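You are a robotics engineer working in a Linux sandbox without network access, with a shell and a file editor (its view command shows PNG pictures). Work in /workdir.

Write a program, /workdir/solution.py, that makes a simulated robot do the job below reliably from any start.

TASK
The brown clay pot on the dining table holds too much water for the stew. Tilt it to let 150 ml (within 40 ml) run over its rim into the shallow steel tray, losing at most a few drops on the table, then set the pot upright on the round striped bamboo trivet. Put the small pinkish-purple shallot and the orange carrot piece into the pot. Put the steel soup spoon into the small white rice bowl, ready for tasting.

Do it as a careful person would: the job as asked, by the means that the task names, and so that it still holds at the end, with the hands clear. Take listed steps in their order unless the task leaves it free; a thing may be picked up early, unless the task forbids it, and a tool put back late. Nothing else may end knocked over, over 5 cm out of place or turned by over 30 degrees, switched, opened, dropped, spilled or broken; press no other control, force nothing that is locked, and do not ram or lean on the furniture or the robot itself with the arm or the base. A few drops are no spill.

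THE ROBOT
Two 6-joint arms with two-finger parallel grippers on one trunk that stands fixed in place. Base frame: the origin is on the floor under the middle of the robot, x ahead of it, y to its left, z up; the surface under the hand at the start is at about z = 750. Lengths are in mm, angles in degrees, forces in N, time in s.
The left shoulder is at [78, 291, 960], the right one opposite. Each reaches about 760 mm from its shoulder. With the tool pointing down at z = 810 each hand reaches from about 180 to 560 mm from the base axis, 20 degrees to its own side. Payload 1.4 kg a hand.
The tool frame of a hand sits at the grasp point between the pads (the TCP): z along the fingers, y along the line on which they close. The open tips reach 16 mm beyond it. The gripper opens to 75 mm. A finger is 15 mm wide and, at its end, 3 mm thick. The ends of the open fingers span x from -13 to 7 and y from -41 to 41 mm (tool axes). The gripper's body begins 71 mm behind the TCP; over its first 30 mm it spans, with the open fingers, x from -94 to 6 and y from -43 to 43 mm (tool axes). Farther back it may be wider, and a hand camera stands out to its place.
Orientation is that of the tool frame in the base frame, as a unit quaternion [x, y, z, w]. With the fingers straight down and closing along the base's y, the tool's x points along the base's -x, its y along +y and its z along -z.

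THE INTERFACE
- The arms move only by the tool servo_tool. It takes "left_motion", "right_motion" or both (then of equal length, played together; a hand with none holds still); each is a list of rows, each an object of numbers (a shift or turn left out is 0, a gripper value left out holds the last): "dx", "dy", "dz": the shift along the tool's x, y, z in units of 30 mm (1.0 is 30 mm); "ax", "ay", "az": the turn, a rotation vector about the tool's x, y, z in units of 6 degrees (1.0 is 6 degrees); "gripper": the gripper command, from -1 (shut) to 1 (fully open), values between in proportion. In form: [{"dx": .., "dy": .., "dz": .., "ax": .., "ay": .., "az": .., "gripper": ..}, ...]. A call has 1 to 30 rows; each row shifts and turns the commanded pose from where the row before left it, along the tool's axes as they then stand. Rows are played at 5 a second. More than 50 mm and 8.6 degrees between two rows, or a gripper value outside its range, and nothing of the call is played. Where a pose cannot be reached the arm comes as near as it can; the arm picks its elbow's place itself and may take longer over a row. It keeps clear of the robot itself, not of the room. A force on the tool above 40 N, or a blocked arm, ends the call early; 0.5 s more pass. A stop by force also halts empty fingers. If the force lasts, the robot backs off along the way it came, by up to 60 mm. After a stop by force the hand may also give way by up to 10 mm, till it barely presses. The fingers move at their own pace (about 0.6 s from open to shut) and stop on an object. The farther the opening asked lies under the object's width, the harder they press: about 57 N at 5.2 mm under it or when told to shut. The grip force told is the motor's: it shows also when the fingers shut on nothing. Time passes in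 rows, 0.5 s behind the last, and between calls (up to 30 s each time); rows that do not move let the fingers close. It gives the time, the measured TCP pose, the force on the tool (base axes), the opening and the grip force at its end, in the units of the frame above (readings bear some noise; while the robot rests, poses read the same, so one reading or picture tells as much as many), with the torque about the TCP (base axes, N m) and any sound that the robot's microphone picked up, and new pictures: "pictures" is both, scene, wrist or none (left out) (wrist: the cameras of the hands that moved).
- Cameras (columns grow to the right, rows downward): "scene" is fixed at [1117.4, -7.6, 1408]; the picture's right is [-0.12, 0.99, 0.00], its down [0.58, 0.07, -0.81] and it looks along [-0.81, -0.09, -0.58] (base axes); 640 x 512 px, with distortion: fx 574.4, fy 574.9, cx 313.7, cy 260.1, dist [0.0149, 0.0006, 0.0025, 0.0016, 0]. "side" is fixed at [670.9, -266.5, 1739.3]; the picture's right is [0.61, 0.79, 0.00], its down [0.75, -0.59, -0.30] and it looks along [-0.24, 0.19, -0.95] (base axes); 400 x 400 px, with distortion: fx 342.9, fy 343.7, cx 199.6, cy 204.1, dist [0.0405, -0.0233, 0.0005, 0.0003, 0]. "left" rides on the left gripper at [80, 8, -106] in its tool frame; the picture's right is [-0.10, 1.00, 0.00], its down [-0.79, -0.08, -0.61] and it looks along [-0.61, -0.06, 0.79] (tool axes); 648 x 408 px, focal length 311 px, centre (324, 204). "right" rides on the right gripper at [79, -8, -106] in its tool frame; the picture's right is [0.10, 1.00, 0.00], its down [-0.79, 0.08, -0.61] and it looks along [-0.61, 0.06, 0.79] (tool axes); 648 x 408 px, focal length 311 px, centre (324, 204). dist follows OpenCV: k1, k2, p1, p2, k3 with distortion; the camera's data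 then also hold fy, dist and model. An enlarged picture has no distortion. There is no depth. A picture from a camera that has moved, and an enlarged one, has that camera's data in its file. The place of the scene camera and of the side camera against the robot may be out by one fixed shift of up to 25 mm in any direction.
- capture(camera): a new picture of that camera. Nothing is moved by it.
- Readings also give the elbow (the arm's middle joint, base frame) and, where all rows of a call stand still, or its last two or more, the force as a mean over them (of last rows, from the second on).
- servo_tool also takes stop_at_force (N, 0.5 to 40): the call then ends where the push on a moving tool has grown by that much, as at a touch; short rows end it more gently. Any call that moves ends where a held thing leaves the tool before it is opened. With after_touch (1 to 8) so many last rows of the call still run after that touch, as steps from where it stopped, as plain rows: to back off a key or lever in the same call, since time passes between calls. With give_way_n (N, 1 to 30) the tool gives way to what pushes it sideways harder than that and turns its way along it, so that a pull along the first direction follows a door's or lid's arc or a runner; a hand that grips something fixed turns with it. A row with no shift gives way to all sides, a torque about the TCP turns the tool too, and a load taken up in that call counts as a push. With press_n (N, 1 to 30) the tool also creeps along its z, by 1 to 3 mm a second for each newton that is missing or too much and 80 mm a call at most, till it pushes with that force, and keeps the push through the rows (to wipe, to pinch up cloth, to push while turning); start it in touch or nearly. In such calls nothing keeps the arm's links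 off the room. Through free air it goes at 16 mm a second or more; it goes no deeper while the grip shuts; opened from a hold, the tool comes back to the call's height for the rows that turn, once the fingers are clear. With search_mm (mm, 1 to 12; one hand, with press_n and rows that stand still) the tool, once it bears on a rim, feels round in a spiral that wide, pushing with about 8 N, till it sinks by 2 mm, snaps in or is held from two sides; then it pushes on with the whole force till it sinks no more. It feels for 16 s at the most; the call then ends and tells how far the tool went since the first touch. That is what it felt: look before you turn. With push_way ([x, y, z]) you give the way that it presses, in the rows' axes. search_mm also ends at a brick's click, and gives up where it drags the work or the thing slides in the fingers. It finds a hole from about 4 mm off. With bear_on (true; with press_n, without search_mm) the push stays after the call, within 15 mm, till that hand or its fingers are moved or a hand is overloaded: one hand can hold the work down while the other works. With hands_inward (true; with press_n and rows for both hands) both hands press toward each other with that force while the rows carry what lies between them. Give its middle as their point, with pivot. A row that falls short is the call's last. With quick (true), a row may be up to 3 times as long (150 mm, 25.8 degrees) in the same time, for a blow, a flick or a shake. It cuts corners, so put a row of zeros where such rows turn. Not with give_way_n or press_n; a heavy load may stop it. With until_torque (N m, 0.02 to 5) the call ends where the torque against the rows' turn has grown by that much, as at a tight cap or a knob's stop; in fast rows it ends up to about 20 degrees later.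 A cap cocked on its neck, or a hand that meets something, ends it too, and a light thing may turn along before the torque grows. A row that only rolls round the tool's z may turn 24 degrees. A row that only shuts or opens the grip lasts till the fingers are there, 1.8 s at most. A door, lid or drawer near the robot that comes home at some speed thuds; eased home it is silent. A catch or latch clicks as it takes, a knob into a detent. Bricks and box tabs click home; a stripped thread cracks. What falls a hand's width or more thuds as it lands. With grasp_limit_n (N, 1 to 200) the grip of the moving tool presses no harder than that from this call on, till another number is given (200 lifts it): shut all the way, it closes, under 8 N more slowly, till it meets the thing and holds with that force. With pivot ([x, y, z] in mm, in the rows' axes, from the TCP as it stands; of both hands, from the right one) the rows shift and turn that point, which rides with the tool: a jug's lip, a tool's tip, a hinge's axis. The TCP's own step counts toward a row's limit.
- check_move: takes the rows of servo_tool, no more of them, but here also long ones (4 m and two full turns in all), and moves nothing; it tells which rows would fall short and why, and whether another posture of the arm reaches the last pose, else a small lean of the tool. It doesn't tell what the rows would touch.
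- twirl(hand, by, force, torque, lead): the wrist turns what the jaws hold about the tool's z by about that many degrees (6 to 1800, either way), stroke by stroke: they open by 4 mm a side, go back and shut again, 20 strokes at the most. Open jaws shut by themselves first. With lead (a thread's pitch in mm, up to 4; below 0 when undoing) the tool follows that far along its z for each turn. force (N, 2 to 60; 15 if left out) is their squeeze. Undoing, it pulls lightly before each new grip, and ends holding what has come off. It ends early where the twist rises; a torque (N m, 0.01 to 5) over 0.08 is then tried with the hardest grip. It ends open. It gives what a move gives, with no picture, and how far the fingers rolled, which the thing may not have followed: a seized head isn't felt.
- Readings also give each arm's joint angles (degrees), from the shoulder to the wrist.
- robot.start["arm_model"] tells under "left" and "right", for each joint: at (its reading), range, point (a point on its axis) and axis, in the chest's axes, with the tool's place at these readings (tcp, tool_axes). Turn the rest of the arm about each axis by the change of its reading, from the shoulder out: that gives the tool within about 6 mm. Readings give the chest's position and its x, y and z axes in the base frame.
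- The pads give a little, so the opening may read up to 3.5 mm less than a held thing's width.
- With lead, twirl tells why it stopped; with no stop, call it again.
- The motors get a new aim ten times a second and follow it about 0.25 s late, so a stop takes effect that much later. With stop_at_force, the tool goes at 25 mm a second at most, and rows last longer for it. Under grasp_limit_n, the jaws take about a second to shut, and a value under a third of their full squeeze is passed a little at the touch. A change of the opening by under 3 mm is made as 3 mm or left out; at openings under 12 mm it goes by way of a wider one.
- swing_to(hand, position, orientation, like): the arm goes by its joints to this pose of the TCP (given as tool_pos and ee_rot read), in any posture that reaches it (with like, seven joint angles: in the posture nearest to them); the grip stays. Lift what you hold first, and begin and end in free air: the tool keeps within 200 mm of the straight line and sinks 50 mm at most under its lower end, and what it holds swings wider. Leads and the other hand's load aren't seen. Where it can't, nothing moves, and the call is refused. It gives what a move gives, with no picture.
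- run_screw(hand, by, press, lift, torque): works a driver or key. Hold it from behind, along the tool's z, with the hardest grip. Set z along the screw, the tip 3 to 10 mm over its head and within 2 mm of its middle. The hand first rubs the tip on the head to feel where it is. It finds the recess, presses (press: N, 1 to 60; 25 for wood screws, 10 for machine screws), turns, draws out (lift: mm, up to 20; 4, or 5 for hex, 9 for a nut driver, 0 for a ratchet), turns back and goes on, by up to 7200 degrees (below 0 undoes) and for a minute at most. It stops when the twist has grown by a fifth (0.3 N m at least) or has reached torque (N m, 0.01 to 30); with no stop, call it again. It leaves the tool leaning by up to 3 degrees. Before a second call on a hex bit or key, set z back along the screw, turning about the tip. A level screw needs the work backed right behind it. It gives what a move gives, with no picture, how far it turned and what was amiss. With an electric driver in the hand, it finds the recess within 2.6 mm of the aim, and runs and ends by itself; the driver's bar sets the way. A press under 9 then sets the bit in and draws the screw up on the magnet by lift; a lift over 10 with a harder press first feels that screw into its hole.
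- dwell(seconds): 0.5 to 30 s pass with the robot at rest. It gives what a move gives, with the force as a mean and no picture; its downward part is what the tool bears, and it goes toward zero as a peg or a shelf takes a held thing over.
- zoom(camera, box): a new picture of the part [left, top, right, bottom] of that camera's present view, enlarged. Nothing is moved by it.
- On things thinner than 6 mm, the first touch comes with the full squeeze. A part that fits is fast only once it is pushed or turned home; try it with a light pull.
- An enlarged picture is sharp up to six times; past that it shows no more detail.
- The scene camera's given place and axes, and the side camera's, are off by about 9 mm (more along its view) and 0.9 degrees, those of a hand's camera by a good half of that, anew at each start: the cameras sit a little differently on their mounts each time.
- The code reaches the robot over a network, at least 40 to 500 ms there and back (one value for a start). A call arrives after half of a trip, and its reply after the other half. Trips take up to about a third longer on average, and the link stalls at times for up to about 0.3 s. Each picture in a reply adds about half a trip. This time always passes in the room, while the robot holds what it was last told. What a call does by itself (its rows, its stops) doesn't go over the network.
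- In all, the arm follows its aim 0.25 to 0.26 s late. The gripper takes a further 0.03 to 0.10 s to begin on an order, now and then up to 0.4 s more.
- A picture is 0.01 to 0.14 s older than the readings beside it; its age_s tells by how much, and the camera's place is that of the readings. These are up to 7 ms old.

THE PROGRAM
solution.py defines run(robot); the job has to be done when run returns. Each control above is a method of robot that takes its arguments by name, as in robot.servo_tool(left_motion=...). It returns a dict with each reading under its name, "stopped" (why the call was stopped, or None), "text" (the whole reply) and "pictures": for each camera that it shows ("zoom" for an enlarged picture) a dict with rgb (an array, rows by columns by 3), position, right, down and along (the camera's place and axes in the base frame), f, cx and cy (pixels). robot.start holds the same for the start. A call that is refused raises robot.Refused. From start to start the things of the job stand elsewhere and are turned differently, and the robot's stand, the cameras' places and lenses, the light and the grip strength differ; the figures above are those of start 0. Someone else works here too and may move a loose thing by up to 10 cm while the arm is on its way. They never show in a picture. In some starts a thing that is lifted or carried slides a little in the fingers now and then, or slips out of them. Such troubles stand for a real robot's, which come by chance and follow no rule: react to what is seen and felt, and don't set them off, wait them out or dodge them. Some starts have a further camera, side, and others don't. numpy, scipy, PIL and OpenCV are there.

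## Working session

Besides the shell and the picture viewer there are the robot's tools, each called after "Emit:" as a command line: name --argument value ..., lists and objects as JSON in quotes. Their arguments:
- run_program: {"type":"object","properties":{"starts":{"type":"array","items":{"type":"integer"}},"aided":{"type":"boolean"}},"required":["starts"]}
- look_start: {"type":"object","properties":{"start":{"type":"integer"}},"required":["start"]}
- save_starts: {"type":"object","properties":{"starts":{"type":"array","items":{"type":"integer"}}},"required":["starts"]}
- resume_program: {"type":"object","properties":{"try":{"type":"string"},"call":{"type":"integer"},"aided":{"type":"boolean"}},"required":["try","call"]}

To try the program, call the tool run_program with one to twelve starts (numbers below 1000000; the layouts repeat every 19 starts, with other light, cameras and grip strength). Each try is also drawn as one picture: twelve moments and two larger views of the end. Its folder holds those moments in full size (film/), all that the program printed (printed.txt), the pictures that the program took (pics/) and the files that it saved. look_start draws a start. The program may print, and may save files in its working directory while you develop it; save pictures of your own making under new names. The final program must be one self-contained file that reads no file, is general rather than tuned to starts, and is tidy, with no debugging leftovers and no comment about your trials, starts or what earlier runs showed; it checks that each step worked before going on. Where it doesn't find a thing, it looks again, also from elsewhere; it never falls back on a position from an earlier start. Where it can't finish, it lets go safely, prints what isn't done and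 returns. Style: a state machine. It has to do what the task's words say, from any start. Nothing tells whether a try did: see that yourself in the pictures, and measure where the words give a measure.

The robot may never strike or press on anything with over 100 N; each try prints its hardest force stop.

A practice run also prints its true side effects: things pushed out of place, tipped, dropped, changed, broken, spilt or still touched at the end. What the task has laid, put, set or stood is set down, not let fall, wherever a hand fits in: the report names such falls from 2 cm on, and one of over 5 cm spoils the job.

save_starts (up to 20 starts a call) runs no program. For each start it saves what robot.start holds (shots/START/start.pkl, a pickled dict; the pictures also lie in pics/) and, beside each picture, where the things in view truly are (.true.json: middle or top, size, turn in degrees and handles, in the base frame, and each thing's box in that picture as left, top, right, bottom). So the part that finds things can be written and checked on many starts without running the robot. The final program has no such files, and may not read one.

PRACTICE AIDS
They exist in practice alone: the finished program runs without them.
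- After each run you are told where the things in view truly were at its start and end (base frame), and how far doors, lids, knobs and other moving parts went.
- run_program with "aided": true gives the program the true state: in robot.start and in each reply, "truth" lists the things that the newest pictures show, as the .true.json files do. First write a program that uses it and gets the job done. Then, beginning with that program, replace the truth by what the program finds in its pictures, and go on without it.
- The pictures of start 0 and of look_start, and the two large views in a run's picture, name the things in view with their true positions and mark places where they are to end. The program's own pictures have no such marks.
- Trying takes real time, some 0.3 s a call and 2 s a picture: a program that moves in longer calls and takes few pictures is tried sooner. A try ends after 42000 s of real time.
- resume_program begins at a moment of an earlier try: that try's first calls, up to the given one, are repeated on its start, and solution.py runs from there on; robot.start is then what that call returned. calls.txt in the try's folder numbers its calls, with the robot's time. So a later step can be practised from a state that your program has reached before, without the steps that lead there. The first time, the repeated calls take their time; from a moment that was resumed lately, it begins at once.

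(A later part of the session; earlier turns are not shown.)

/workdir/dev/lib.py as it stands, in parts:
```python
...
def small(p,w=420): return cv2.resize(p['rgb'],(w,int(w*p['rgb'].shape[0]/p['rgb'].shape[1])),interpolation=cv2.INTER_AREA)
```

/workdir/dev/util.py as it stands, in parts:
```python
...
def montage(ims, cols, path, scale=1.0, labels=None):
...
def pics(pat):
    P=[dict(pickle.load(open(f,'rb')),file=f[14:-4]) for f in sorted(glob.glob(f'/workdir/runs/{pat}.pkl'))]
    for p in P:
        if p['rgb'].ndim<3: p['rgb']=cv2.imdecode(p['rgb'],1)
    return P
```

```bash
cd /workdir; cp -r dev/src dev/src_019; L(){ grep -v -e truth -e '^left' -e '^ri' -e '^r$' -e '   \. ' runs/$1/log.txt | cut -c1-170; }; L 019_start486 | sed -n '1,/STATE spot_food/p' | grep -v -e align; L 019_start486 | tail -4
```

```text
0.0 #0 STATE survey
3.2 #1 moved left 12 short [-0.4  0.5 -0.4 -0.1 -0.7  0.1] miss [ 1.6  1.6 -0.5] q [-50.  -1. 100.  70.  91.  -0.] gap 2 0
7.0 #2 moved right 16 short [ 0.   0.2 -0.2  0.1 -0.2  0.3] miss [ 0.7  0.4 -0.3] q [-50.  -0. 100.  70.  90.  -0.] gap 2 0
7.0 #4 zoomed scene pot [581.9  -4.4 826.4] -0.00 0.72 0.95
7.0 #6 zoomed side pot [390.4 222.7 834.4] -0.00 0.57 0.97
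7.0 #8 zoomed scene pot [581.7  -4.7 809.8] -0.00 0.77 0.94
7.0 #10 zoomed scene tray [ 514.1 -307.   765.1] 159.40 0.73 0.96
7.0 #12 zoomed scene trivet [387.8 226.8 746.4] 0.01 0.51 0.59
7.0 #14 zoomed side trivet [569.1  -6.1 726.7] -0.00 0.65 0.95
7.0 #16 zoomed scene rice bowl [589.3 195.2 812.6] -0.00 0.82 0.91
7.0 #18 zoomed scene spoon [381.3  47.4 760. ] -5.88 0.73 1.00
7.0 #18 STATE take_pot
7.0 #20 zoomed scene pot [581.7  -4.6 809.8] -0.00 0.77 0.95
7.0 #20 pot plan 0.06
18.7 #21 moved right 28 short [-0.1  0.7 -1.2  0.6  0.2 -0.2] miss [ 2.1 -0.3 -0.5] q [ 24.  54.  50.  66.  61. -70.] gap 5 0
18.7 #22 look pot [572.5  11.4 826.8] 1.00 0.55
18.7 #23 room [14.8  4.  -7.2] 0.11 0.94
18.7 #23 water {'scene': np.float64(485.4518113642607), 'side': None, 'hand': np.float64(496.37809310603325)}
22.7 #24 moved right 13 short [ 0.  -0.5  0.6 -0.7 -0.  -0.1] miss [0.6 0.8 1.5] q [ 31.  51.  73.  35.  64. -62.] gap 5 0
22.7 #25 at rim [-2.5 -0.9 -1.3] 0.61
24.6 #26 closed 2.80
24.6 #26 STATE lift_pot
27.7 #27 moved right 12 short [-0.1 -1.2 -0.   1.8 -0.3  0.3] miss [-3.8 -2.8  9.2] q [ 32.  50.  71.  36.  65. -63.] gap 80 1
27.7 #27 STATE level_pot
27.7 #28 hold [ -2.9 -69.8 -15.4] [3.4 0.3 0. ] 0.75 2.80
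27.7 #29 room [ -1.1   0.9 -13.2] 1.40 0.82
27.7 #29 watch [570.8  -8.1 800. ] 1.37 {'scene': 487, 'hand': 488}
30.5 #30 moved right 7 short [ 0.  -1.3 -0.3  1.4 -0.   0.1] miss [-1.2 -0.1 11.8] q [ 32.  49.  71.  35.  66. -63.] gap 86 1
30.5 #30 STATE carry_to_tray
30.5 #32 zoomed scene tray [ 497.  -313.5  763.1] 159.26 0.64 0.81
30.5 #32 direction 260.00 -79.26 -0.13
30.5 #32 carry [0 -103.98] -0.15
36.6 #33 moved right 24 short [ 0.   0.8 -0.2  0.2  0.4  0.2] miss [-1.2 -1.4 -5.1] q [ 21.  34.  97.  16. 108.  22.] gap 49 0
36.6 #34 hold [ -2.5 -69.7 -15.9] [ 0.2  0.  -0. ] 0.92 2.80
36.6 #35 room [ 5.4 10.6 -2.6] 1.26 0.42
36.6 #35 plumb 0.96 0.97 0.96
36.6 #36 confirm tray [ 2.1  2.4 -3. ] 0.87
36.6 #36 STATE pour
39.9 #37 moved right 9 short [-0.1 -0.6  0.4  0.5 -0.3  0.1] miss [-3.5 -0.5  1.2] q [ 16.  30. 104.   8.  97.  23.] gap 52 1
39.9 #38 hold [ -3.8 -70.5 -14.3] [-0.3 -0.2 -0. ] 0.86 2.80
39.9 #38 plumb 11.67 11.79 11.67
42.6 #39 moved right 9 short [-0.1 -0.6  0.8  0.3 -0.8  0.3] miss [-4.8  0.3  0.3] q [ 14.  28. 107.   4.  93.  23.] gap 54 1
42.6 #40 hold [ -3.4 -69.9 -15.1] [0. 0. 0.] 0.84 2.80
42.6 #40 plumb 15.09 15.13 15.10
42.6 #41 confirm tray [ 0.6  0.3 -2.2] 0.78
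42.6 #41 tilts 15.50 30.48
48.0 #42 moved right 21 short [ 0.2  0.  -0.   0.5  0.1  0.2] miss [-2.2  0.8 -0.8] q [ 14.  28. 107.   5.  93.  23.] gap 48 0
53.8 #44 moved right 10 short [ 0.1  0.3 -0.1  0.4  0.5  0. ] miss [-1.3 -1.  -1.8] q [ 21.  34.  97.  16. 107.  23.] gap 40 0
53.8 #44 STATE check_pour
55.4 #46 hold [ -2.2 -69.7 -16.1] [0.3 0.3 0. ] 0.90 2.80
55.4 #47 room [ 7.3 11.6  0.5] 1.62 0.40
55.4 #47 plumb 1.16 0.95 1.14
55.4 #47 losses [] 150.01
55.4 #47 STATE stand_pot
55.4 #49 zoomed scene rice bowl [574.4 191.2 812.5] -0.00 0.82 0.91
55.4 #52 zoomed side trivet [554.1 -10.1 725.8] -0.00 0.65 0.97
55.4 #52 stand 0.08
55.4 #52 carry [0 40.03] -0.07
60.5 #53 moved right 13 short [-0.1  0.4 -0.4  0.6 -0.1 -0. ] miss [-0.4 -1.2 -2.1] q [41. 55. 60. 27. 99.  4.] gap 57 0
60.5 #54 hold [ -4.2 -70.9 -13.5] [-0.3 -0.4  0. ] 1.00 2.80
60.5 #55 room [ 0.2  8.6 -1. ] 1.36 0.63
60.5 #55 watch [557.2  -7.5 813.8] 1.25 {'scene': 341, 'hand': 338}
60.5 #56 confirm trivet [ -9.4 -11.7   0.2] 0.08
60.5 #57 confirm trivet [ 0.4  0.9 -2.1] 0.77
65.2 #58 moved right 15 short [-0.1 -0.5  0.2 -0.3  0.5 -1.2] miss [ 3.3 -2.2  3.8] q [42. 58. 62. 25. 99.  6.] gap 6 0
68.1 #60 moved right 6 short [-0.1 -0.1 -0.2 -0.2 -0.4 -0.2] miss [1.9 1.3 2.7] q [ 43.  43.  73.  30. 100.   7.] gap 6 0
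68.1 #60 STATE check_pot
68.1 #61 look pot [546.9  -6.8 810.9] 0.97 0.43
68.1 #62 confirm trivet [-12.4   6.7   0.1] 0.07
68.1 #63 confirm trivet [ 0.2 -0.5 -1.7] 0.71
68.1 #63 off centre 6.19
68.1 #64 room [ 1.6  2.6 -7.9] 0.07 0.94
68.1 #64 water after {'hand': np.float64(355.8215020527835), 'scene': np.float64(337.065105675835)} [148.39 140.56]
68.1 #64 STATE spot_food
154.6 #114 spoon in bowl 0.64 0.73
154.6 #114 STATE review
158.9 #115 moved left 17 short [ 0.2  0.5 -0.5  0.4  0.2 -0. ] miss [ 0.8  0.4 -0.1] q [-50.  -0. 100.  70.  90.   2.] gap 4 0
158.9 #117 zoomed scene pot [550.9  -4.1 810.1] -0.00 0.77 0.95
```

View /workdir/runs/019_start486/film.png

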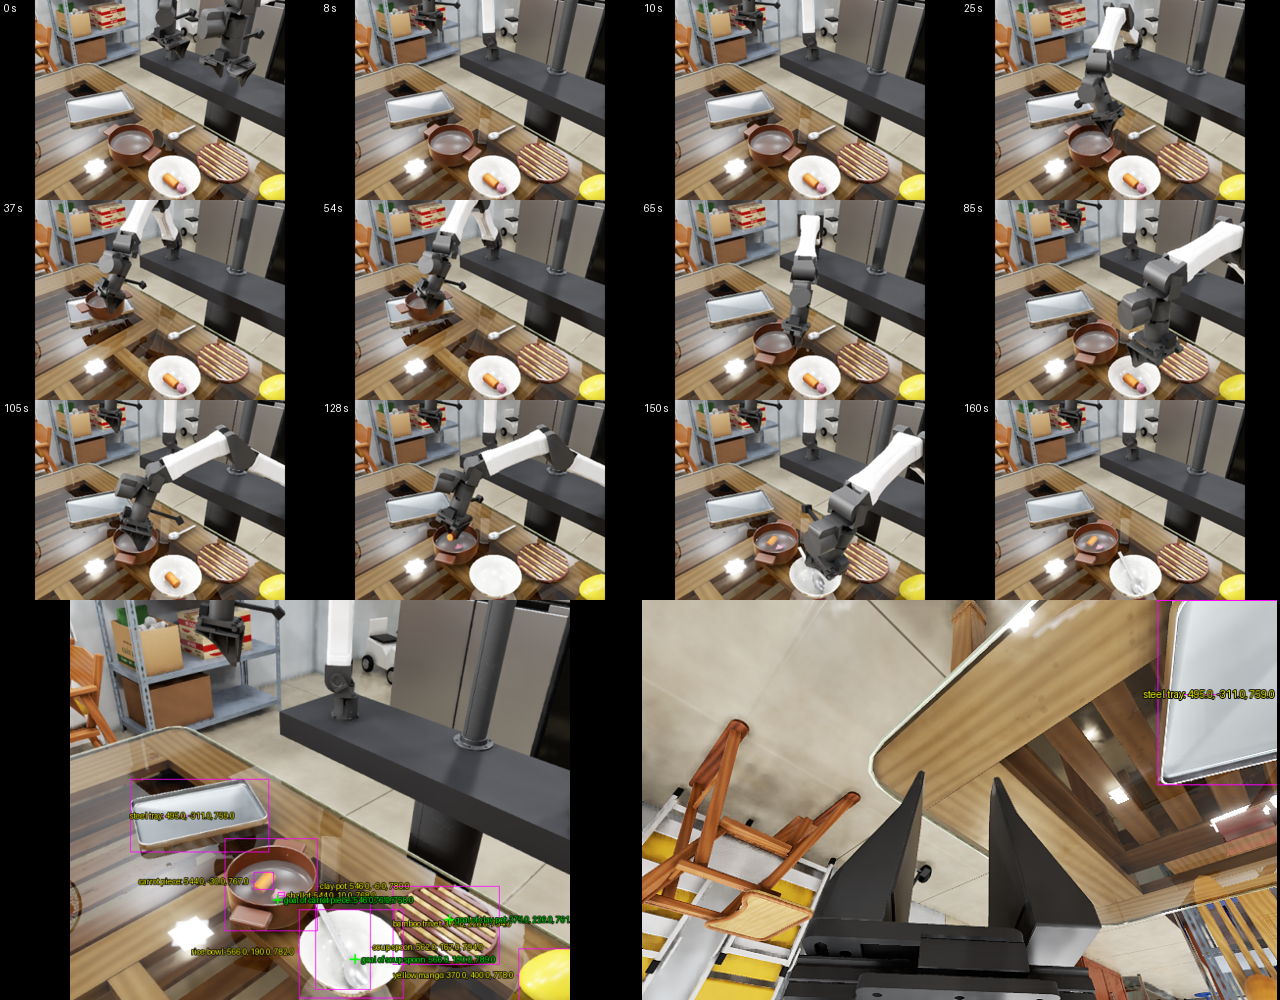

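```bash
cd /workdir/dev; python3 - <<'EOF'
from lib import *
P=pics('019_start486/p0[012]*')
sel=[p for p in P if p['file'].split('/p')[1][:3] in ('003','004','005','006','012','014','023','029')]
montage([small(p,400)[:400] for p in sel[:8]],4,'../view/a.png',1.0,labels=[p['file'][-11:] for p in sel[:8]])
EOF
```

```text
(no output)
```

View /workdir/view/a.png

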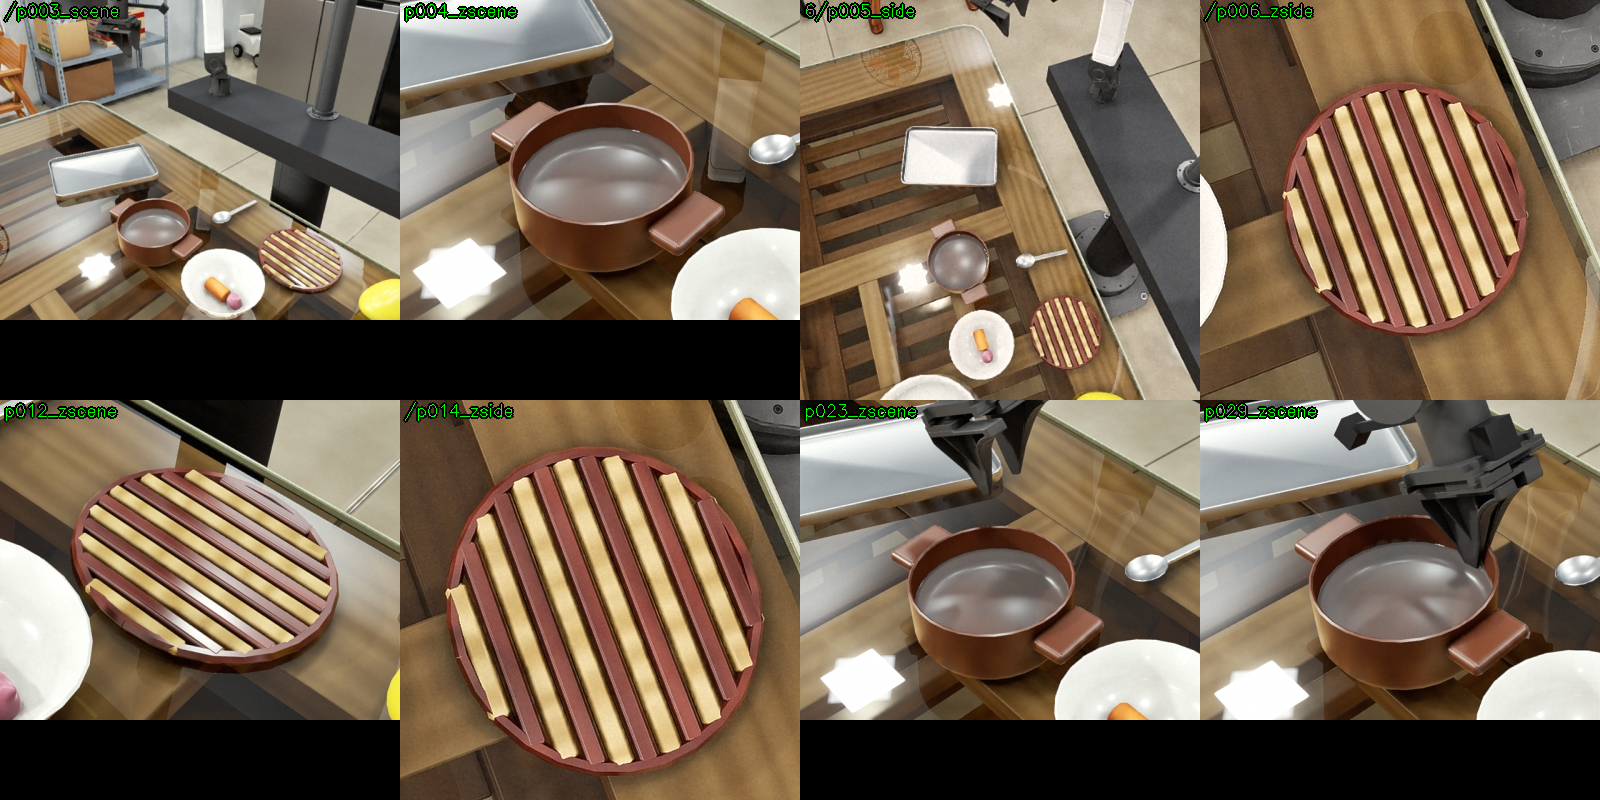

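```bash
cd /workdir/dev; wc -l src/*.py; cat src/60_job.py
```

```text
  131 src/10_geometry.py
   79 src/20_kinematics.py
  171 src/30_views.py
   44 src/33_hand.py
  185 src/35_things.py
   62 src/37_food.py
  114 src/39_water.py
  229 src/40_arm.py
  323 src/50_plans.py
  749 src/60_job.py
 2087 total
# ----------------------------------------------------------------------------
# The job, as a state machine. Each state returns the next one.
# ----------------------------------------------------------------------------

WANTED_ML, LEAST_ML = 150.0, 120.0
POT_WEIGHT, WATER_WEIGHT = 4.6, 0.00981     # N, and N a ml
FOOD_GRIP, SPOON_GRIP, FULL_GRIP = 12.0, 30.0, 200.0
WIDTHS = {POT: (SHUT, 14), SPOON: (4, 17), SHALLOT: (15, 38), CARROT: (15, 33)}      # of a good grip
TABLE_MIDDLE, TABLE_HALF = np.array([420.0, 0.0, TABLE]), (270, 470)
NEARBY = (135, 135)         # how far from its last place a thing is looked for at first
LEANING = 4.0               # degrees beyond which the pot does not stand flat
ATTEMPTS = 7

POUR = "pour 150 ml into the tray"
STAND = "stand the pot on the trivet"
ADD_SHALLOT = "put the shallot into the pot"
ADD_CARROT = "put the carrot piece into the pot"
LAY_SPOON = "put the spoon into the rice bowl"
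FOODS = {ADD_SHALLOT: SHALLOT, ADD_CARROT: CARROT}


def losses(before, after):
    """By how many ml the water has sunk, for each camera that saw it both times."""
    return [before[name] - after[name] for name in before if before[name] and after.get(name)]


class Job:
    def __init__(self, robot):
        self.robot = robot
        self.arms = [Arm(robot, side) for side in ("right", "left")]
        self.cameras = [FixedCamera(robot, name) for name in ("scene", "side") if name in robot.start["pictures"]]
        self.todo = [POUR, STAND, ADD_SHALLOT, ADD_CARROT, LAY_SPOON]
        self.things, self.items = {}, {}        # last known poses of the dishes and of the food
        self.arm = self.arms[0]                 # the arm at work
        self.held, self.hold = None, None       # what it holds, and its pose in the tool frame
        self.full, self.poured = None, 0.0      # ml in the pot at first, and ml let out
        self.first_marks, self.marks = {}, {}   # ml that each camera saw: at first, and before a pour
        self.meant = 0.0                        # ml that the last pour should have let out
        self.lip = self.direction = None        # of the pour: in the pot's frame and in the room
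        self.cleared = TABLE_MIDDLE             # the place from which the pot was taken
        self.spoon_yaw = None                   # the way in which the spoon is laid into the bowl
        self.passes = 0                         # how often the pot was set down on the way

    def run(self):
        state, failures, endings = self.survey, Counter(), iter((self.give_up, self.put_down_here))
        while state is not None:
            note('STATE', state.__name__)  #DEV
            try:
                state = state()
            except (Trouble, self.robot.Refused) as trouble:
                print(f"Trouble: {trouble}.")
                note('TROUBLE', trouble)  #DEV
                failures[len(self.todo), self.held] += 1
                state = self.recover if max(failures.values()) < ATTEMPTS else next(endings, None)
        print("Not done: " + "; ".join(self.todo) + "." if self.todo else "The job is done.")

    def next_step(self):
        if not self.todo:
            return self.review
        if not {POT, TRAY, TRIVET, BOWL} <= {*self.things, self.held}:
            return self.survey
        take, bring = {POUR: (self.take_pot, self.carry_to_tray),
                       STAND: (self.take_pot, self.stand_pot),
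                       ADD_SHALLOT: (self.spot_food, self.drop_food),
                       ADD_CARROT: (self.spot_food, self.drop_food),
                       LAY_SPOON: (self.take_spoon, self.lay_spoon)}[self.todo[0]]
        return take if self.held is None else bring

    def finish_step(self):
        self.todo.pop(0)
        return self.next_step()

    # Handling ----------------------------------------------------------------

    def other_arm(self):
        return next(arm for arm in self.arms if arm is not self.arm)

    def use(self, arm):
        self.arm = arm
        self.other_arm().park()

    def hover(self, goal_at, look, **options):
        """Stops short of a goal and looks, until the goal stays put; returns the goal and the last view."""
        goal = goal_at()
        for farther in (0, 0, 35, 0):
            spot = backed(goal) @ shift([0, 0, -farther])
            self.arm.travel(spot if self.arm.leeway(spot) > 2 else backed(goal), **options)
            view = look()
            aimed, goal = goal, goal_at()
            if view is not None and np.all(np.less(apart(aimed, goal), (22, 15))):
                return goal, view
        raise Trouble("the hand's camera does not show the thing where it should be")

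    def descend(self, goal):
        """An empty hand goes to its goal along the fingers; a full one comes straight down."""
        way = goal[:3, 2] if self.held is None else -UP
        start, near = self.arm.hand, shift(-22 * way) @ goal
        self.arm.approach(near, way)
        if apart(self.arm.hand, near)[0] > 9:
            self.arm.line(start)
            raise Trouble("the hand has strayed from its way down")
        self.arm.line(goal, pace=7.0, touching=True)

    def close_on(self, thing, force, *stages):
        self.arm.grip(*stages, 0, force=force)
        note('closed', self.arm.width)  #DEV
        if not WIDTHS[thing][0] < self.arm.width < WIDTHS[thing][1]:
            raise Trouble(f"the fingers have missed the {thing.name}")
        self.held = thing

    def check_grip(self):
        if self.arm.width < WIDTHS[self.held][0]:
            if self.held is POT:
                self.things[POT] = self.flat(POT, self.arm.hand @ self.hold)
            name, self.held, self.arm.load = self.held.name, None, NO_LOAD
            raise Trouble(f"the {name} has slipped out of the fingers")

    def let_go(self, opening):
        self.arm.grip(opening)
        self.held, self.arm.load = None, NO_LOAD
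        self.arm.unsettle(3.0)
        self.arm.line(backed(self.arm.hand))

    def withdraw(self):
        """Takes an empty hand from among the things, loosening what it may have caught."""
        if self.arm.hand[2, 3] < TABLE + 75:
            if self.arm.width > SHUT:
                self.arm.grip(max(self.arm.width + 10, RIM_OPENING))
            self.arm.line(backed(self.arm.hand))

    # Looking -----------------------------------------------------------------

    def top_of(self, kind, pose):
        """The height of a thing's top, by what it stands on."""
        for base, lift in ((TRIVET, TRIVET_HEIGHT), (TRAY, TRAY_FLOOR - TABLE)):
            if kind is POT and base in self.things and span(pose, self.things[base]) < 70:
                return TABLE + lift + kind.height
        return TABLE + kind.height

    def flat(self, kind, pose):
        return raised(upright(pose), self.top_of(kind, pose) - pose[2, 3])

    def blank_pot(self, view):
        pot = self.arm.hand @ self.hold if self.held is POT else self.things.get(POT)
        if pot is not None:
            view.hide(carry(pot, np.vstack([ring(AROUND, POT_OUTSIDE + 3, z) for z in (2, -POT_HEIGHT)])))
        return view

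    def seen_by(self, camera, kind, near=None):
        """Where a fixed camera shows a thing, and the enlarged view of it; None if it does not."""
        height, tilt = (0.5 if kind is SPOON else 4.0, 0.5) if camera.levelled else (15.0, 1.5)
        spread = [10, 10, height, tilt, tilt, 4 if kind.period else 0]
        middle, half = (TABLE_MIDDLE + UP * kind.height, TABLE_HALF) if near is None else (place(near), NEARBY)
        least = {TRIVET: 0.62, TRAY: 0.8 if near is None else 0.74}.get(kind, 0.74)
        clear = self.blank_pot if self.held is POT or kind is TRAY else lambda view: view
        for rough, score in likely_poses(clear(camera.view()), kind, middle, half):
            zoom = camera.close_up(place(rough), kind.radius + 25) if score > 0.3 else None
            if zoom is not None:
                pose, support = kind.outline.fit([clear(zoom)], rough, spread, 12, least=0.55)
                note('zoomed', camera.name, kind.name, place(pose), yaw_of(pose), score, support)  #DEV
                if support > least:
                    return pose @ spin("z", handle_turn(zoom, pose)[0] if kind is POT else 0.0), zoom
        return None

    def glance(self, kind, anywhere=False):
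        """Renews a thing's place from the fixed cameras; tells whether one showed it."""
        for camera in self.cameras:
            found = self.seen_by(camera, kind, None if anywhere else self.things.get(kind))
            if found:
                self.things[kind] = self.flat(kind, found[0])
                return True
        return False

    def make_way(self):
        self.other_arm().park()
        if self.held is None:
            self.arm.park()

    def visit(self, spot, distance=160.0):
        """Takes a hand to where it looks down on a spot; tells whether one can."""
        arms = self.arms if self.held is None else [self.arm]
        worth, arm, pose = max((plan_vantage(arm, spot, distance, self.things) for arm in arms),
                               key=lambda plan: plan[0])
        if worth < FEASIBLE or self.held is POT:
            return False
        self.use(arm)
        arm.travel(pose, opening=FULL_OPENING if self.held is None else None)
        return True

    def vantages(self, near):
        """Visits spots all over the table, those near a point first."""
        spots = patch((300, 430, 560), (-300, -100, 100, 300)) + UP * TABLE
        return filter(self.visit, sorted(spots, key=lambda spot: np.linalg.norm((spot - near)[:2])))

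    def find(self, kind):
        """Finds a thing; the hands make way or go searching if need be."""
        if self.glance(kind):
            return
        self.make_way()
        if self.glance(kind) or kind in self.things and self.glance(kind, anywhere=True):
            return
        for spot in self.vantages(place(self.things[kind]) if kind in self.things else TABLE_MIDDLE):
            if self.look_at(kind, shift(spot), 170):
                return
        raise Trouble(f"the {kind.name} is not to be seen")

    def look_at(self, kind, near, half=120):
        """Renews a thing's place from the hand's camera; returns the view if it showed it."""
        view, middle = self.arm.view(), np.r_[near[:2, 3], self.top_of(kind, near)]
        spread = [12, 12, 3, 0.3, 0.3, 4] if kind is SPOON else [15, 15, 15, 4, 4, 4 if kind.period else 0]
        pose, support, score = best_match(view, kind, middle, (half, half), spread, 16)
        note('look', kind.name, pose if pose is None else place(pose), support, score)  #DEV
        if support < 0.62 or score < 0.2:
            return None
        if kind is POT:
            turned, clearness = handle_turn(view, pose)
            as_before = yaw_of(self.things[POT]) - yaw_of(pose) if POT in self.things else turned
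            pose = pose @ spin("z", as_before if clearness < 0.3 or abs(wrap(turned - as_before, 180)) < 15 else turned)
        if kind is not SPOON:
            pose = self.arm.align(pose, UP, self.top_of(kind, pose))
        leaning = kind is POT and tilt_of(pose) > LEANING
        deeper = kind is SPOON and pose[2, 3] < self.top_of(kind, pose)
        self.things[kind] = pose if leaning or deeper else self.flat(kind, pose)
        view.frame = self.things[kind] @ inverse(pose) @ self.arm.hand @ self.arm.eye
        return view

    def sight(self, kind):
        """The hand's view of a thing. If it does not show it, the thing is found anew."""
        view = self.look_at(kind, self.things[kind])
        if view is None:
            arm = self.arm
            self.find(kind)
            self.use(arm)
        return view

    def confirm(self, kind):
        """Renews the place of a thing that the pot partly hides; tells whether it was seen."""
        known = self.things[kind]
        zooms = (camera.close_up(place(known), kind.radius + 40) for camera in self.cameras if camera.levelled)
        for view in filter(None, zooms):
            pose, support = kind.outline.fit([self.blank_pot(view)], known,
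                                             [8, 8, 1, 0.3, 0.3, 2 if kind.period else 0], 14, least=0.3)
            note('confirm', kind.name, place(pose) - place(known), support)  #DEV
            if support > 0.5:
                self.things[kind] = self.flat(kind, pose)
                return True
        return self.glance(kind)

    def pot_from_room(self, pot, spread, reach):
        """The scene camera's enlarged view of the pot and the pose of its rim; None if that is unclear."""
        camera = self.cameras[0]
        zoom = camera.close_up(place(pot), POT.radius + reach) if camera.levelled else None
        if zoom is None:
            return None
        seen, support = POT.outline.fit([zoom], pot, spread, reach)
        note('room', place(seen) - place(pot), tilt_of(seen), support)  #DEV
        return (zoom, seen) if support > 0.55 else None

    def survey(self):
        self.make_way()
        known = None
        for camera in self.cameras:
            found = None if camera.levelled else self.seen_by(camera, POT)
            if found:
                pot, zoom = found
                self.first_marks.setdefault(camera.name, water_seen(zoom, pot))
                known = place(self.flat(POT, pot)) if known is None else known
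                camera.level_by(pot, known)
        for kind in (POT, TRAY, TRIVET, BOWL):
            if kind is not self.held:
                self.find(kind)
        self.glance(SPOON)
        return self.next_step()

    # The pot -----------------------------------------------------------------

    def take_pot(self):
        self.find(POT)
        planned = self.things[POT]
        arm, grip, self.lip = plan_pot_grip(self.arms, self.things, POUR in self.todo)
        self.use(arm)
        _, view = self.hover(lambda: self.things[POT] @ grip, lambda: self.sight(POT), opening=RIM_OPENING)
        pot = self.things[POT]
        if span(pot, planned) > 45 or abs(wrap(yaw_of(pot) - yaw_of(planned))) > 12:
            raise Trouble("the pot is not where it was")
        if tilt_of(pot) < LEANING:
            found = self.pot_from_room(pot, [20, 20, 1.5, 0.3, 0.3, 0], 35)
            self.tie(found[1] if found else planned, pot)
        if self.full is None:
            self.first_marks["hand"] = water_seen(view, pot)
            note('water', self.first_marks)  #DEV
            volumes = list(filter(None, map(self.first_marks.get, ("scene", "hand"))))
            if not volumes:
                raise Trouble("the water's level is not to be seen")
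            self.full = np.mean(volumes)
        if arm.leeway(pot @ grip) < 6:
            raise Trouble("the pot's rim is out of reach on this side")
< truncated lines 310-422 >
            self.direction = YAWS[np.argmax(merits)]
            note('direction', self.direction, wrap(self.direction - yaw_of(tray), 180), merits.max())  #DEV
            return pouring(tray, self.direction, self.lip, 0.0) if merits.max() > FEASIBLE else None

        return self.pass_pot if self.carry_over(TRAY, goal_at) is None else self.pour

    def tilt_now(self):
        return np.degrees(np.arcsin((self.arm.hand @ self.hold)[:3, 2] @ ring(self.direction)))

    def tilt_through(self, tilts):
        """Tilts the pot over the tray, mending in the first rows what its pose is off."""
        tray, pot = self.things[TRAY], self.arm.hand @ self.hold
        start = pouring(tray, self.direction, self.lip, self.tilt_now())
        mend = inverse(start) @ blend(pot, start, np.r_[eased(6), np.ones(len(tilts) - 6)])
        waters = volumes_left(self.full - self.poured, tilts)
        self.poured = self.full - waters[-1]
        self.move_pot(pouring(tray, self.direction, self.lip, tilts) @ mend, waters=waters, touching=True)

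    def tilt_to(self, tilt):
        now = self.tilt_now()
        self.tilt_through(now + (tilt - now) * eased(max(8, int(abs(tilt - now) / 1.4))))

    def pour(self):
        water, tray = self.full - self.poured, self.things[TRAY]
        self.meant = WANTED_ML - self.poured
        for margin in (7.0, 3.5):
            self.tilt_to(brim_tilt(water) - margin)
            if not self.plumb_pot(self.check_hold()):
                self.watch_pot()
        self.confirm(TRAY)
        if span(tray, self.things[TRAY]) > 15:
            raise Trouble("the tray has been moved")
        tilts = pour_tilts(self.tilt_now(), water, water - self.meant)
        note('tilts', tilts[0], tilts.max())  #DEV
        self.tilt_through(tilts)
        self.robot.dwell(seconds=2.5)
        self.tilt_to(0.0)
        return self.check_pour

    def check_pour(self):
        self.robot.dwell(seconds=1.0)
        before, self.marks = self.marks, self.watch_pot()
        seen = losses(before, self.marks)
        note('losses', seen, self.poured)  #DEV
        if len(seen) > 1 and self.poured - self.meant + max(seen) < LEAST_ML - 15:
            self.poured += max(seen) - self.meant
            raise Trouble(f"only {self.poured:.0f} ml have been poured")
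        return self.finish_step()

    def set_pot_down(self, goal):
        start = self.arm.hand @ self.hold
        self.move_pot(blend(start, raised(goal, -3), np.r_[eased(11), np.ones(4)]),
                      np.r_[np.ones(9), 1 - eased(6)], touching=True)
        self.things[POT] = goal
        self.let_go(RIM_OPENING)

    def stand_pot(self):
        def goal_at():
            pots, grip = on_trivet(self.things[TRIVET]), inverse(self.hold)
            merits = (stand_merits(self.arm, pots, grip, without(self.things, TRIVET))
                      - 0.001 * self.arm.effort(pots @ grip))
            note('stand', merits.max())  #DEV
            return raised(pots[np.argmax(merits)], CARRY_HEIGHT - TRIVET_HEIGHT) if merits.max() > FEASIBLE else None

        self.glance(BOWL)
        goal = self.carry_over(TRIVET, goal_at)
        if goal is None:
            return self.pass_pot
        self.set_pot_down(raised(goal, TRIVET_HEIGHT - CARRY_HEIGHT))
        return self.check_pot

    def rest_pot(self, taker):
        self.glance(SPOON)
        goal = plan_pot_rest(self.arm, taker, inverse(self.hold), self.things, self.cleared)
        self.carry_pot(raised(goal, CARRY_HEIGHT))
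        self.set_pot_down(goal)

    def pass_pot(self):
        """Stands the pot on the table, to be taken again with a grip or a hand that reaches."""
        self.rest_pot(self.other_arm() if self.todo[0] == STAND else self.arm)
        self.passes += 1
        if self.passes > 1:
            raise Trouble("the pot had to be set down again")
        return self.next_step()

    def check_pot(self):
        view = self.sight(POT)
        pot = self.things[POT]
        self.confirm(TRIVET)
        note('off centre', span(pot, self.things[TRIVET]))  #DEV
        if min(span(pot, on_trivet(self.things[TRIVET])[0]) + 8, span(pot, self.things[TRIVET])) > 19:
            raise Trouble("the pot does not stand on the middle of the trivet")
        marks = {"hand": view and water_seen(view, pot)}
        found = self.pot_from_room(pot, [8, 8, 1.5, 0.3, 0.3, 0], 16)
        if found:
            marks["scene"] = water_seen(*found)
        seen = losses(self.first_marks, marks)
        note('water after', marks, seen)  #DEV
        if seen and max(seen) < LEAST_ML - 4 and self.todo[1:2] == [ADD_SHALLOT]:
            self.poured = np.mean(seen)
            self.todo.insert(0, POUR)
            raise Trouble(f"only {self.poured:.0f} ml have been poured")
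        print(f"About {np.mean(seen or [self.poured]):.0f} ml have been poured.")
        return self.finish_step()

    # The food ----------------------------------------------------------------

    def note_food(self, view):
        """Renews the places of the pieces of food that a view shows whole in the bowl."""
        bowl, eye = self.things[BOWL], place(view.frame)
        for food in FOODS.values():
            for pose in food.sightings(view, bowl[2, 3] + BOWL_INSIDE[0, 1])[::-1]:
                share = (bowl[2, 3] - pose[2, 3]) / (eye[2] - pose[2, 3])
                over_rim = shift(place(pose) + share * (eye - place(pose)))
                if span(pose, bowl) < BOWL_RIM - 12 and span(over_rim, bowl) < BOWL_RIM - 0.6 * food.width:
                    self.items[food] = pose
        note('foods', {f.name: place(p) for f, p in self.items.items()})  #DEV

    def in_pot(self, food, view):
        """Tells whether a view shows a piece of food in the pot, where the water pales it; notes its place."""
        pot = self.things[POT]
        for level in (0.0, level_for(self.full - self.poured)):
            view.show_only(carry(pot, ring(AROUND, POT_INSIDE - 2, level)))
        poses = food.sightings(view, pot[2, 3] + POT_FLOOR, faded=0.7)
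        note('in pot', [place(p) - place(pot) for p in poses])  #DEV
        if poses:
            self.items[food] = poses[0]
        return bool(poses)

    def on_table(self, food, view, near, within):
        """Tells whether a view shows a piece of food on the table near a place, and notes where."""
        poses = [pose for pose in food.sightings(view, TABLE) if span(pose, near) < within
                 and all(span(pose, self.things[kind]) > 55 for kind in (POT, BOWL))]
        if poses:
            self.items[food] = min(poses, key=lambda pose: span(pose, near))
        return bool(poses)

    def look_into(self, kind):
        """A steep view from the hand into the bowl or the pot."""
        for _ in range(3):
            aimed = self.things[kind]
            if not self.visit(place(aimed) - 40 * UP, 115.0):
                break
            view = self.sight(kind)
            if view is not None and span(aimed, self.things[kind]) < 30:
                return view
        raise Trouble(f"no hand can look into the {kind.name}")

    def spot_food(self):
        food = FOODS[self.todo[0]]
        self.glance(BOWL)
        view = self.look_into(BOWL)
        self.items = {other: pose for other, pose in without(self.items, food).items()
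                      if span(pose, self.things[POT]) < POT_RIM}
        self.note_food(view)
        return self.pick_food if food in self.items else self.seek_food

    def seek_food(self):
        """Looks for a piece of food that has left the bowl: in the pot, then on the table."""
        food, bowl = FOODS[self.todo[0]], self.things[BOWL]
        if self.in_pot(food, self.look_into(POT)):
            return self.finish_step()
        self.make_way()
        for camera in self.cameras:
            if self.on_table(food, camera.view(), bowl, 450) and self.visit(place(self.items[food]), 130.0):
                if self.on_table(food, self.arm.view(), self.items[food], 60):
                    return self.pick_food
        for spot in self.vantages(place(bowl)):
            if self.on_table(food, self.arm.view(), shift(spot), 170):
                return self.pick_food
        raise Trouble(f"the {food.name} is not to be seen")

    def pick_food(self):
        food = FOODS[self.todo[0]]

        def goal_at():
            goal, worth = plan_food_grip(self.arm, food, self.items, self.things)
            note('food grip', worth, 180 - tilt_of(goal))  #DEV
            if worth < FEASIBLE:
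                raise Trouble(f"there is no room to grip the {food.name}")
            return goal

        def look():
            bowl = self.things[BOWL]
            if span(self.items[food], bowl) > BOWL_RIM - 12:
                view = self.arm.view()
                return view if self.on_table(food, view, self.items[food], 120) else None
            view = self.sight(BOWL)
            if span(bowl, self.things[BOWL]) > 15:
                raise Trouble("the rice bowl has been moved")
            self.items.update({other: slide(bowl, self.things[BOWL]) @ pose for other, pose in self.items.items()
                               if span(pose, bowl) < BOWL_RIM})
            if view is not None:
                self.note_food(view)
            return view

        if plan_food_grip(self.arm, food, self.items, self.things)[1] < FEASIBLE:
            self.use(self.other_arm())
        self.descend(self.hover(goal_at, look, opening=food_opening(food))[0])
        self.close_on(food, FOOD_GRIP)
        self.arm.line(backed(self.arm.hand))
        self.check_grip()
        return self.next_step()

    def drop_food(self):
        food = self.held

        def goal_at():
            self.check_grip()
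            goal, worth = plan_food_drop(self.arm, food, self.items, self.things)
            if worth < FEASIBLE:
                raise Trouble("the pot is out of reach")
            return goal

        self.descend(self.hover(goal_at, lambda: self.sight(POT))[0])
        self.check_grip()
        self.let_go(food_opening(food))
        return self.check_food

    def check_food(self):
        food, view = FOODS[self.todo[0]], self.sight(POT)
        if not (view and self.in_pot(food, view) or self.in_pot(food, self.look_into(POT))):
            raise Trouble(f"the {food.name} is not to be seen in the pot")
        return self.finish_step()

    # The spoon ---------------------------------------------------------------

    def take_spoon(self):
        if self.spoon_yaw is not None and not self.glance(SPOON) and self.shows_spoon(self.look_into(BOWL)):
            return self.finish_step()
        self.find(SPOON)
        planned = self.things[SPOON]
        arm, skew, grip = plan_spoon_grip(self.arms, self.things)
        self.use(arm)
        note('spoon plan', arm.side, yaw_of(skew), np.degrees(np.arcsin(grip[2, :2])))  #DEV

        def goal_at():
            if np.any(np.greater(apart(self.things[SPOON], planned), (50, 20))):
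                raise Trouble("the spoon is not where it was")
            return self.things[SPOON] @ skew @ grip

        self.descend(self.hover(goal_at, lambda: self.sight(SPOON), opening=SPOON_OPENING)[0])
        self.hold = inverse(grip)
        self.close_on(SPOON, SPOON_GRIP)
        del self.things[SPOON]
        arm.line(backed(arm.hand))
        self.check_grip()
        return self.next_step()

    def lay_spoon(self):
        grip = inverse(self.hold)
        if plan_spoon_lay(self.arm, grip, self.things)[1] < FEASIBLE:
            return self.pass_spoon

        def goal_at():
            self.check_grip()
            spoon, worth = plan_spoon_lay(self.arm, grip, self.things)
            if worth < FEASIBLE:
                raise Trouble("the rice bowl is out of reach")
            self.spoon_yaw = yaw_of(spoon)
            return spoon @ grip

        self.descend(self.hover(goal_at, lambda: self.sight(BOWL))[0])
        self.check_grip()
        self.let_go(SPOON_OPENING)
        return self.check_spoon

    def rest_spoon(self, taker):
        grip = inverse(self.hold)
        spoon = plan_spoon_rest(self.arm, taker, grip, self.things, self.cleared)
        self.arm.travel(backed(spoon @ grip))
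        self.descend(spoon @ grip)
        self.things[SPOON] = spoon
        self.let_go(SPOON_OPENING)

    def pass_spoon(self):
        """Lays the spoon on the table for the other hand to take."""
        self.rest_spoon(self.other_arm())
        self.use(self.other_arm())
        return self.next_step()

    def shows_spoon(self, view):
        """Tells whether a view shows the spoon in the bowl. Any pose but the one meant needs more proof."""
        def shown(least, yaws, lie=SCOOP_DOWN):
            note('spoon in bowl', least, max(SPOON_EDGES.fit([view], spoon, [6, 6, 4, 4, 4, 8], 14, least=0.5)[1] for spoon in spoon_in_bowl(self.things[BOWL], yaws, lie)))  #DEV
            return any(SPOON_EDGES.fit([view], spoon, [6, 6, 4, 4, 4, 8], 14, least=0.5)[1] > least
                       for spoon in spoon_in_bowl(self.things[BOWL], yaws, lie))

        return view is not None and (shown(0.64, self.spoon_yaw + np.array([0, -15, 15, -30, 30]))
                                     or shown(0.8, YAWS[::2]) or shown(0.8, YAWS[::2], HANDLE_DOWN))

    def check_spoon(self):
        if not (self.shows_spoon(self.sight(BOWL)) or self.shows_spoon(self.look_into(BOWL))):
            raise Trouble("the spoon is not to be seen in the rice bowl")
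        return self.finish_step()

    # Endings -----------------------------------------------------------------

    def recover(self):
        if self.held is not None:
            self.arm.grip(0)
            self.check_grip()
            if self.held is POT:
                return self.level_pot
        else:
            self.withdraw()
        return self.next_step()

    def review(self):
        """Clears the hands away and sees that the pot still stands on the trivet."""
        self.make_way()
        if self.glance(POT) and span(self.things[POT], self.things[TRIVET]) > 35:
            self.todo.append(STAND)
            raise Trouble("the pot has left the trivet")
        return None

    def give_up(self):
        if self.held is POT:
            self.rest_pot(self.arm)
        elif self.held is SPOON:
            self.rest_spoon(self.arm)
        elif self.held is not None:
            self.visit(self.cleared * [1, 1, 0] + UP * TABLE, 110.0)
        return self.put_down_here

    def put_down_here(self):
        """Lowers what is still held until it stands, lets go and clears the hands away."""
        arm = self.arm
        if self.held is not None:
            bottom = (arm.hand @ self.hold)[2, 3] - POT_HEIGHT if self.held is POT else arm.hand[2, 3] - 22
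            arm.lower(bottom - TABLE)
            self.let_go(arm.width + 20)
        self.withdraw()
        self.make_way()
        return None


def run(robot):
    Job(robot).run()
```

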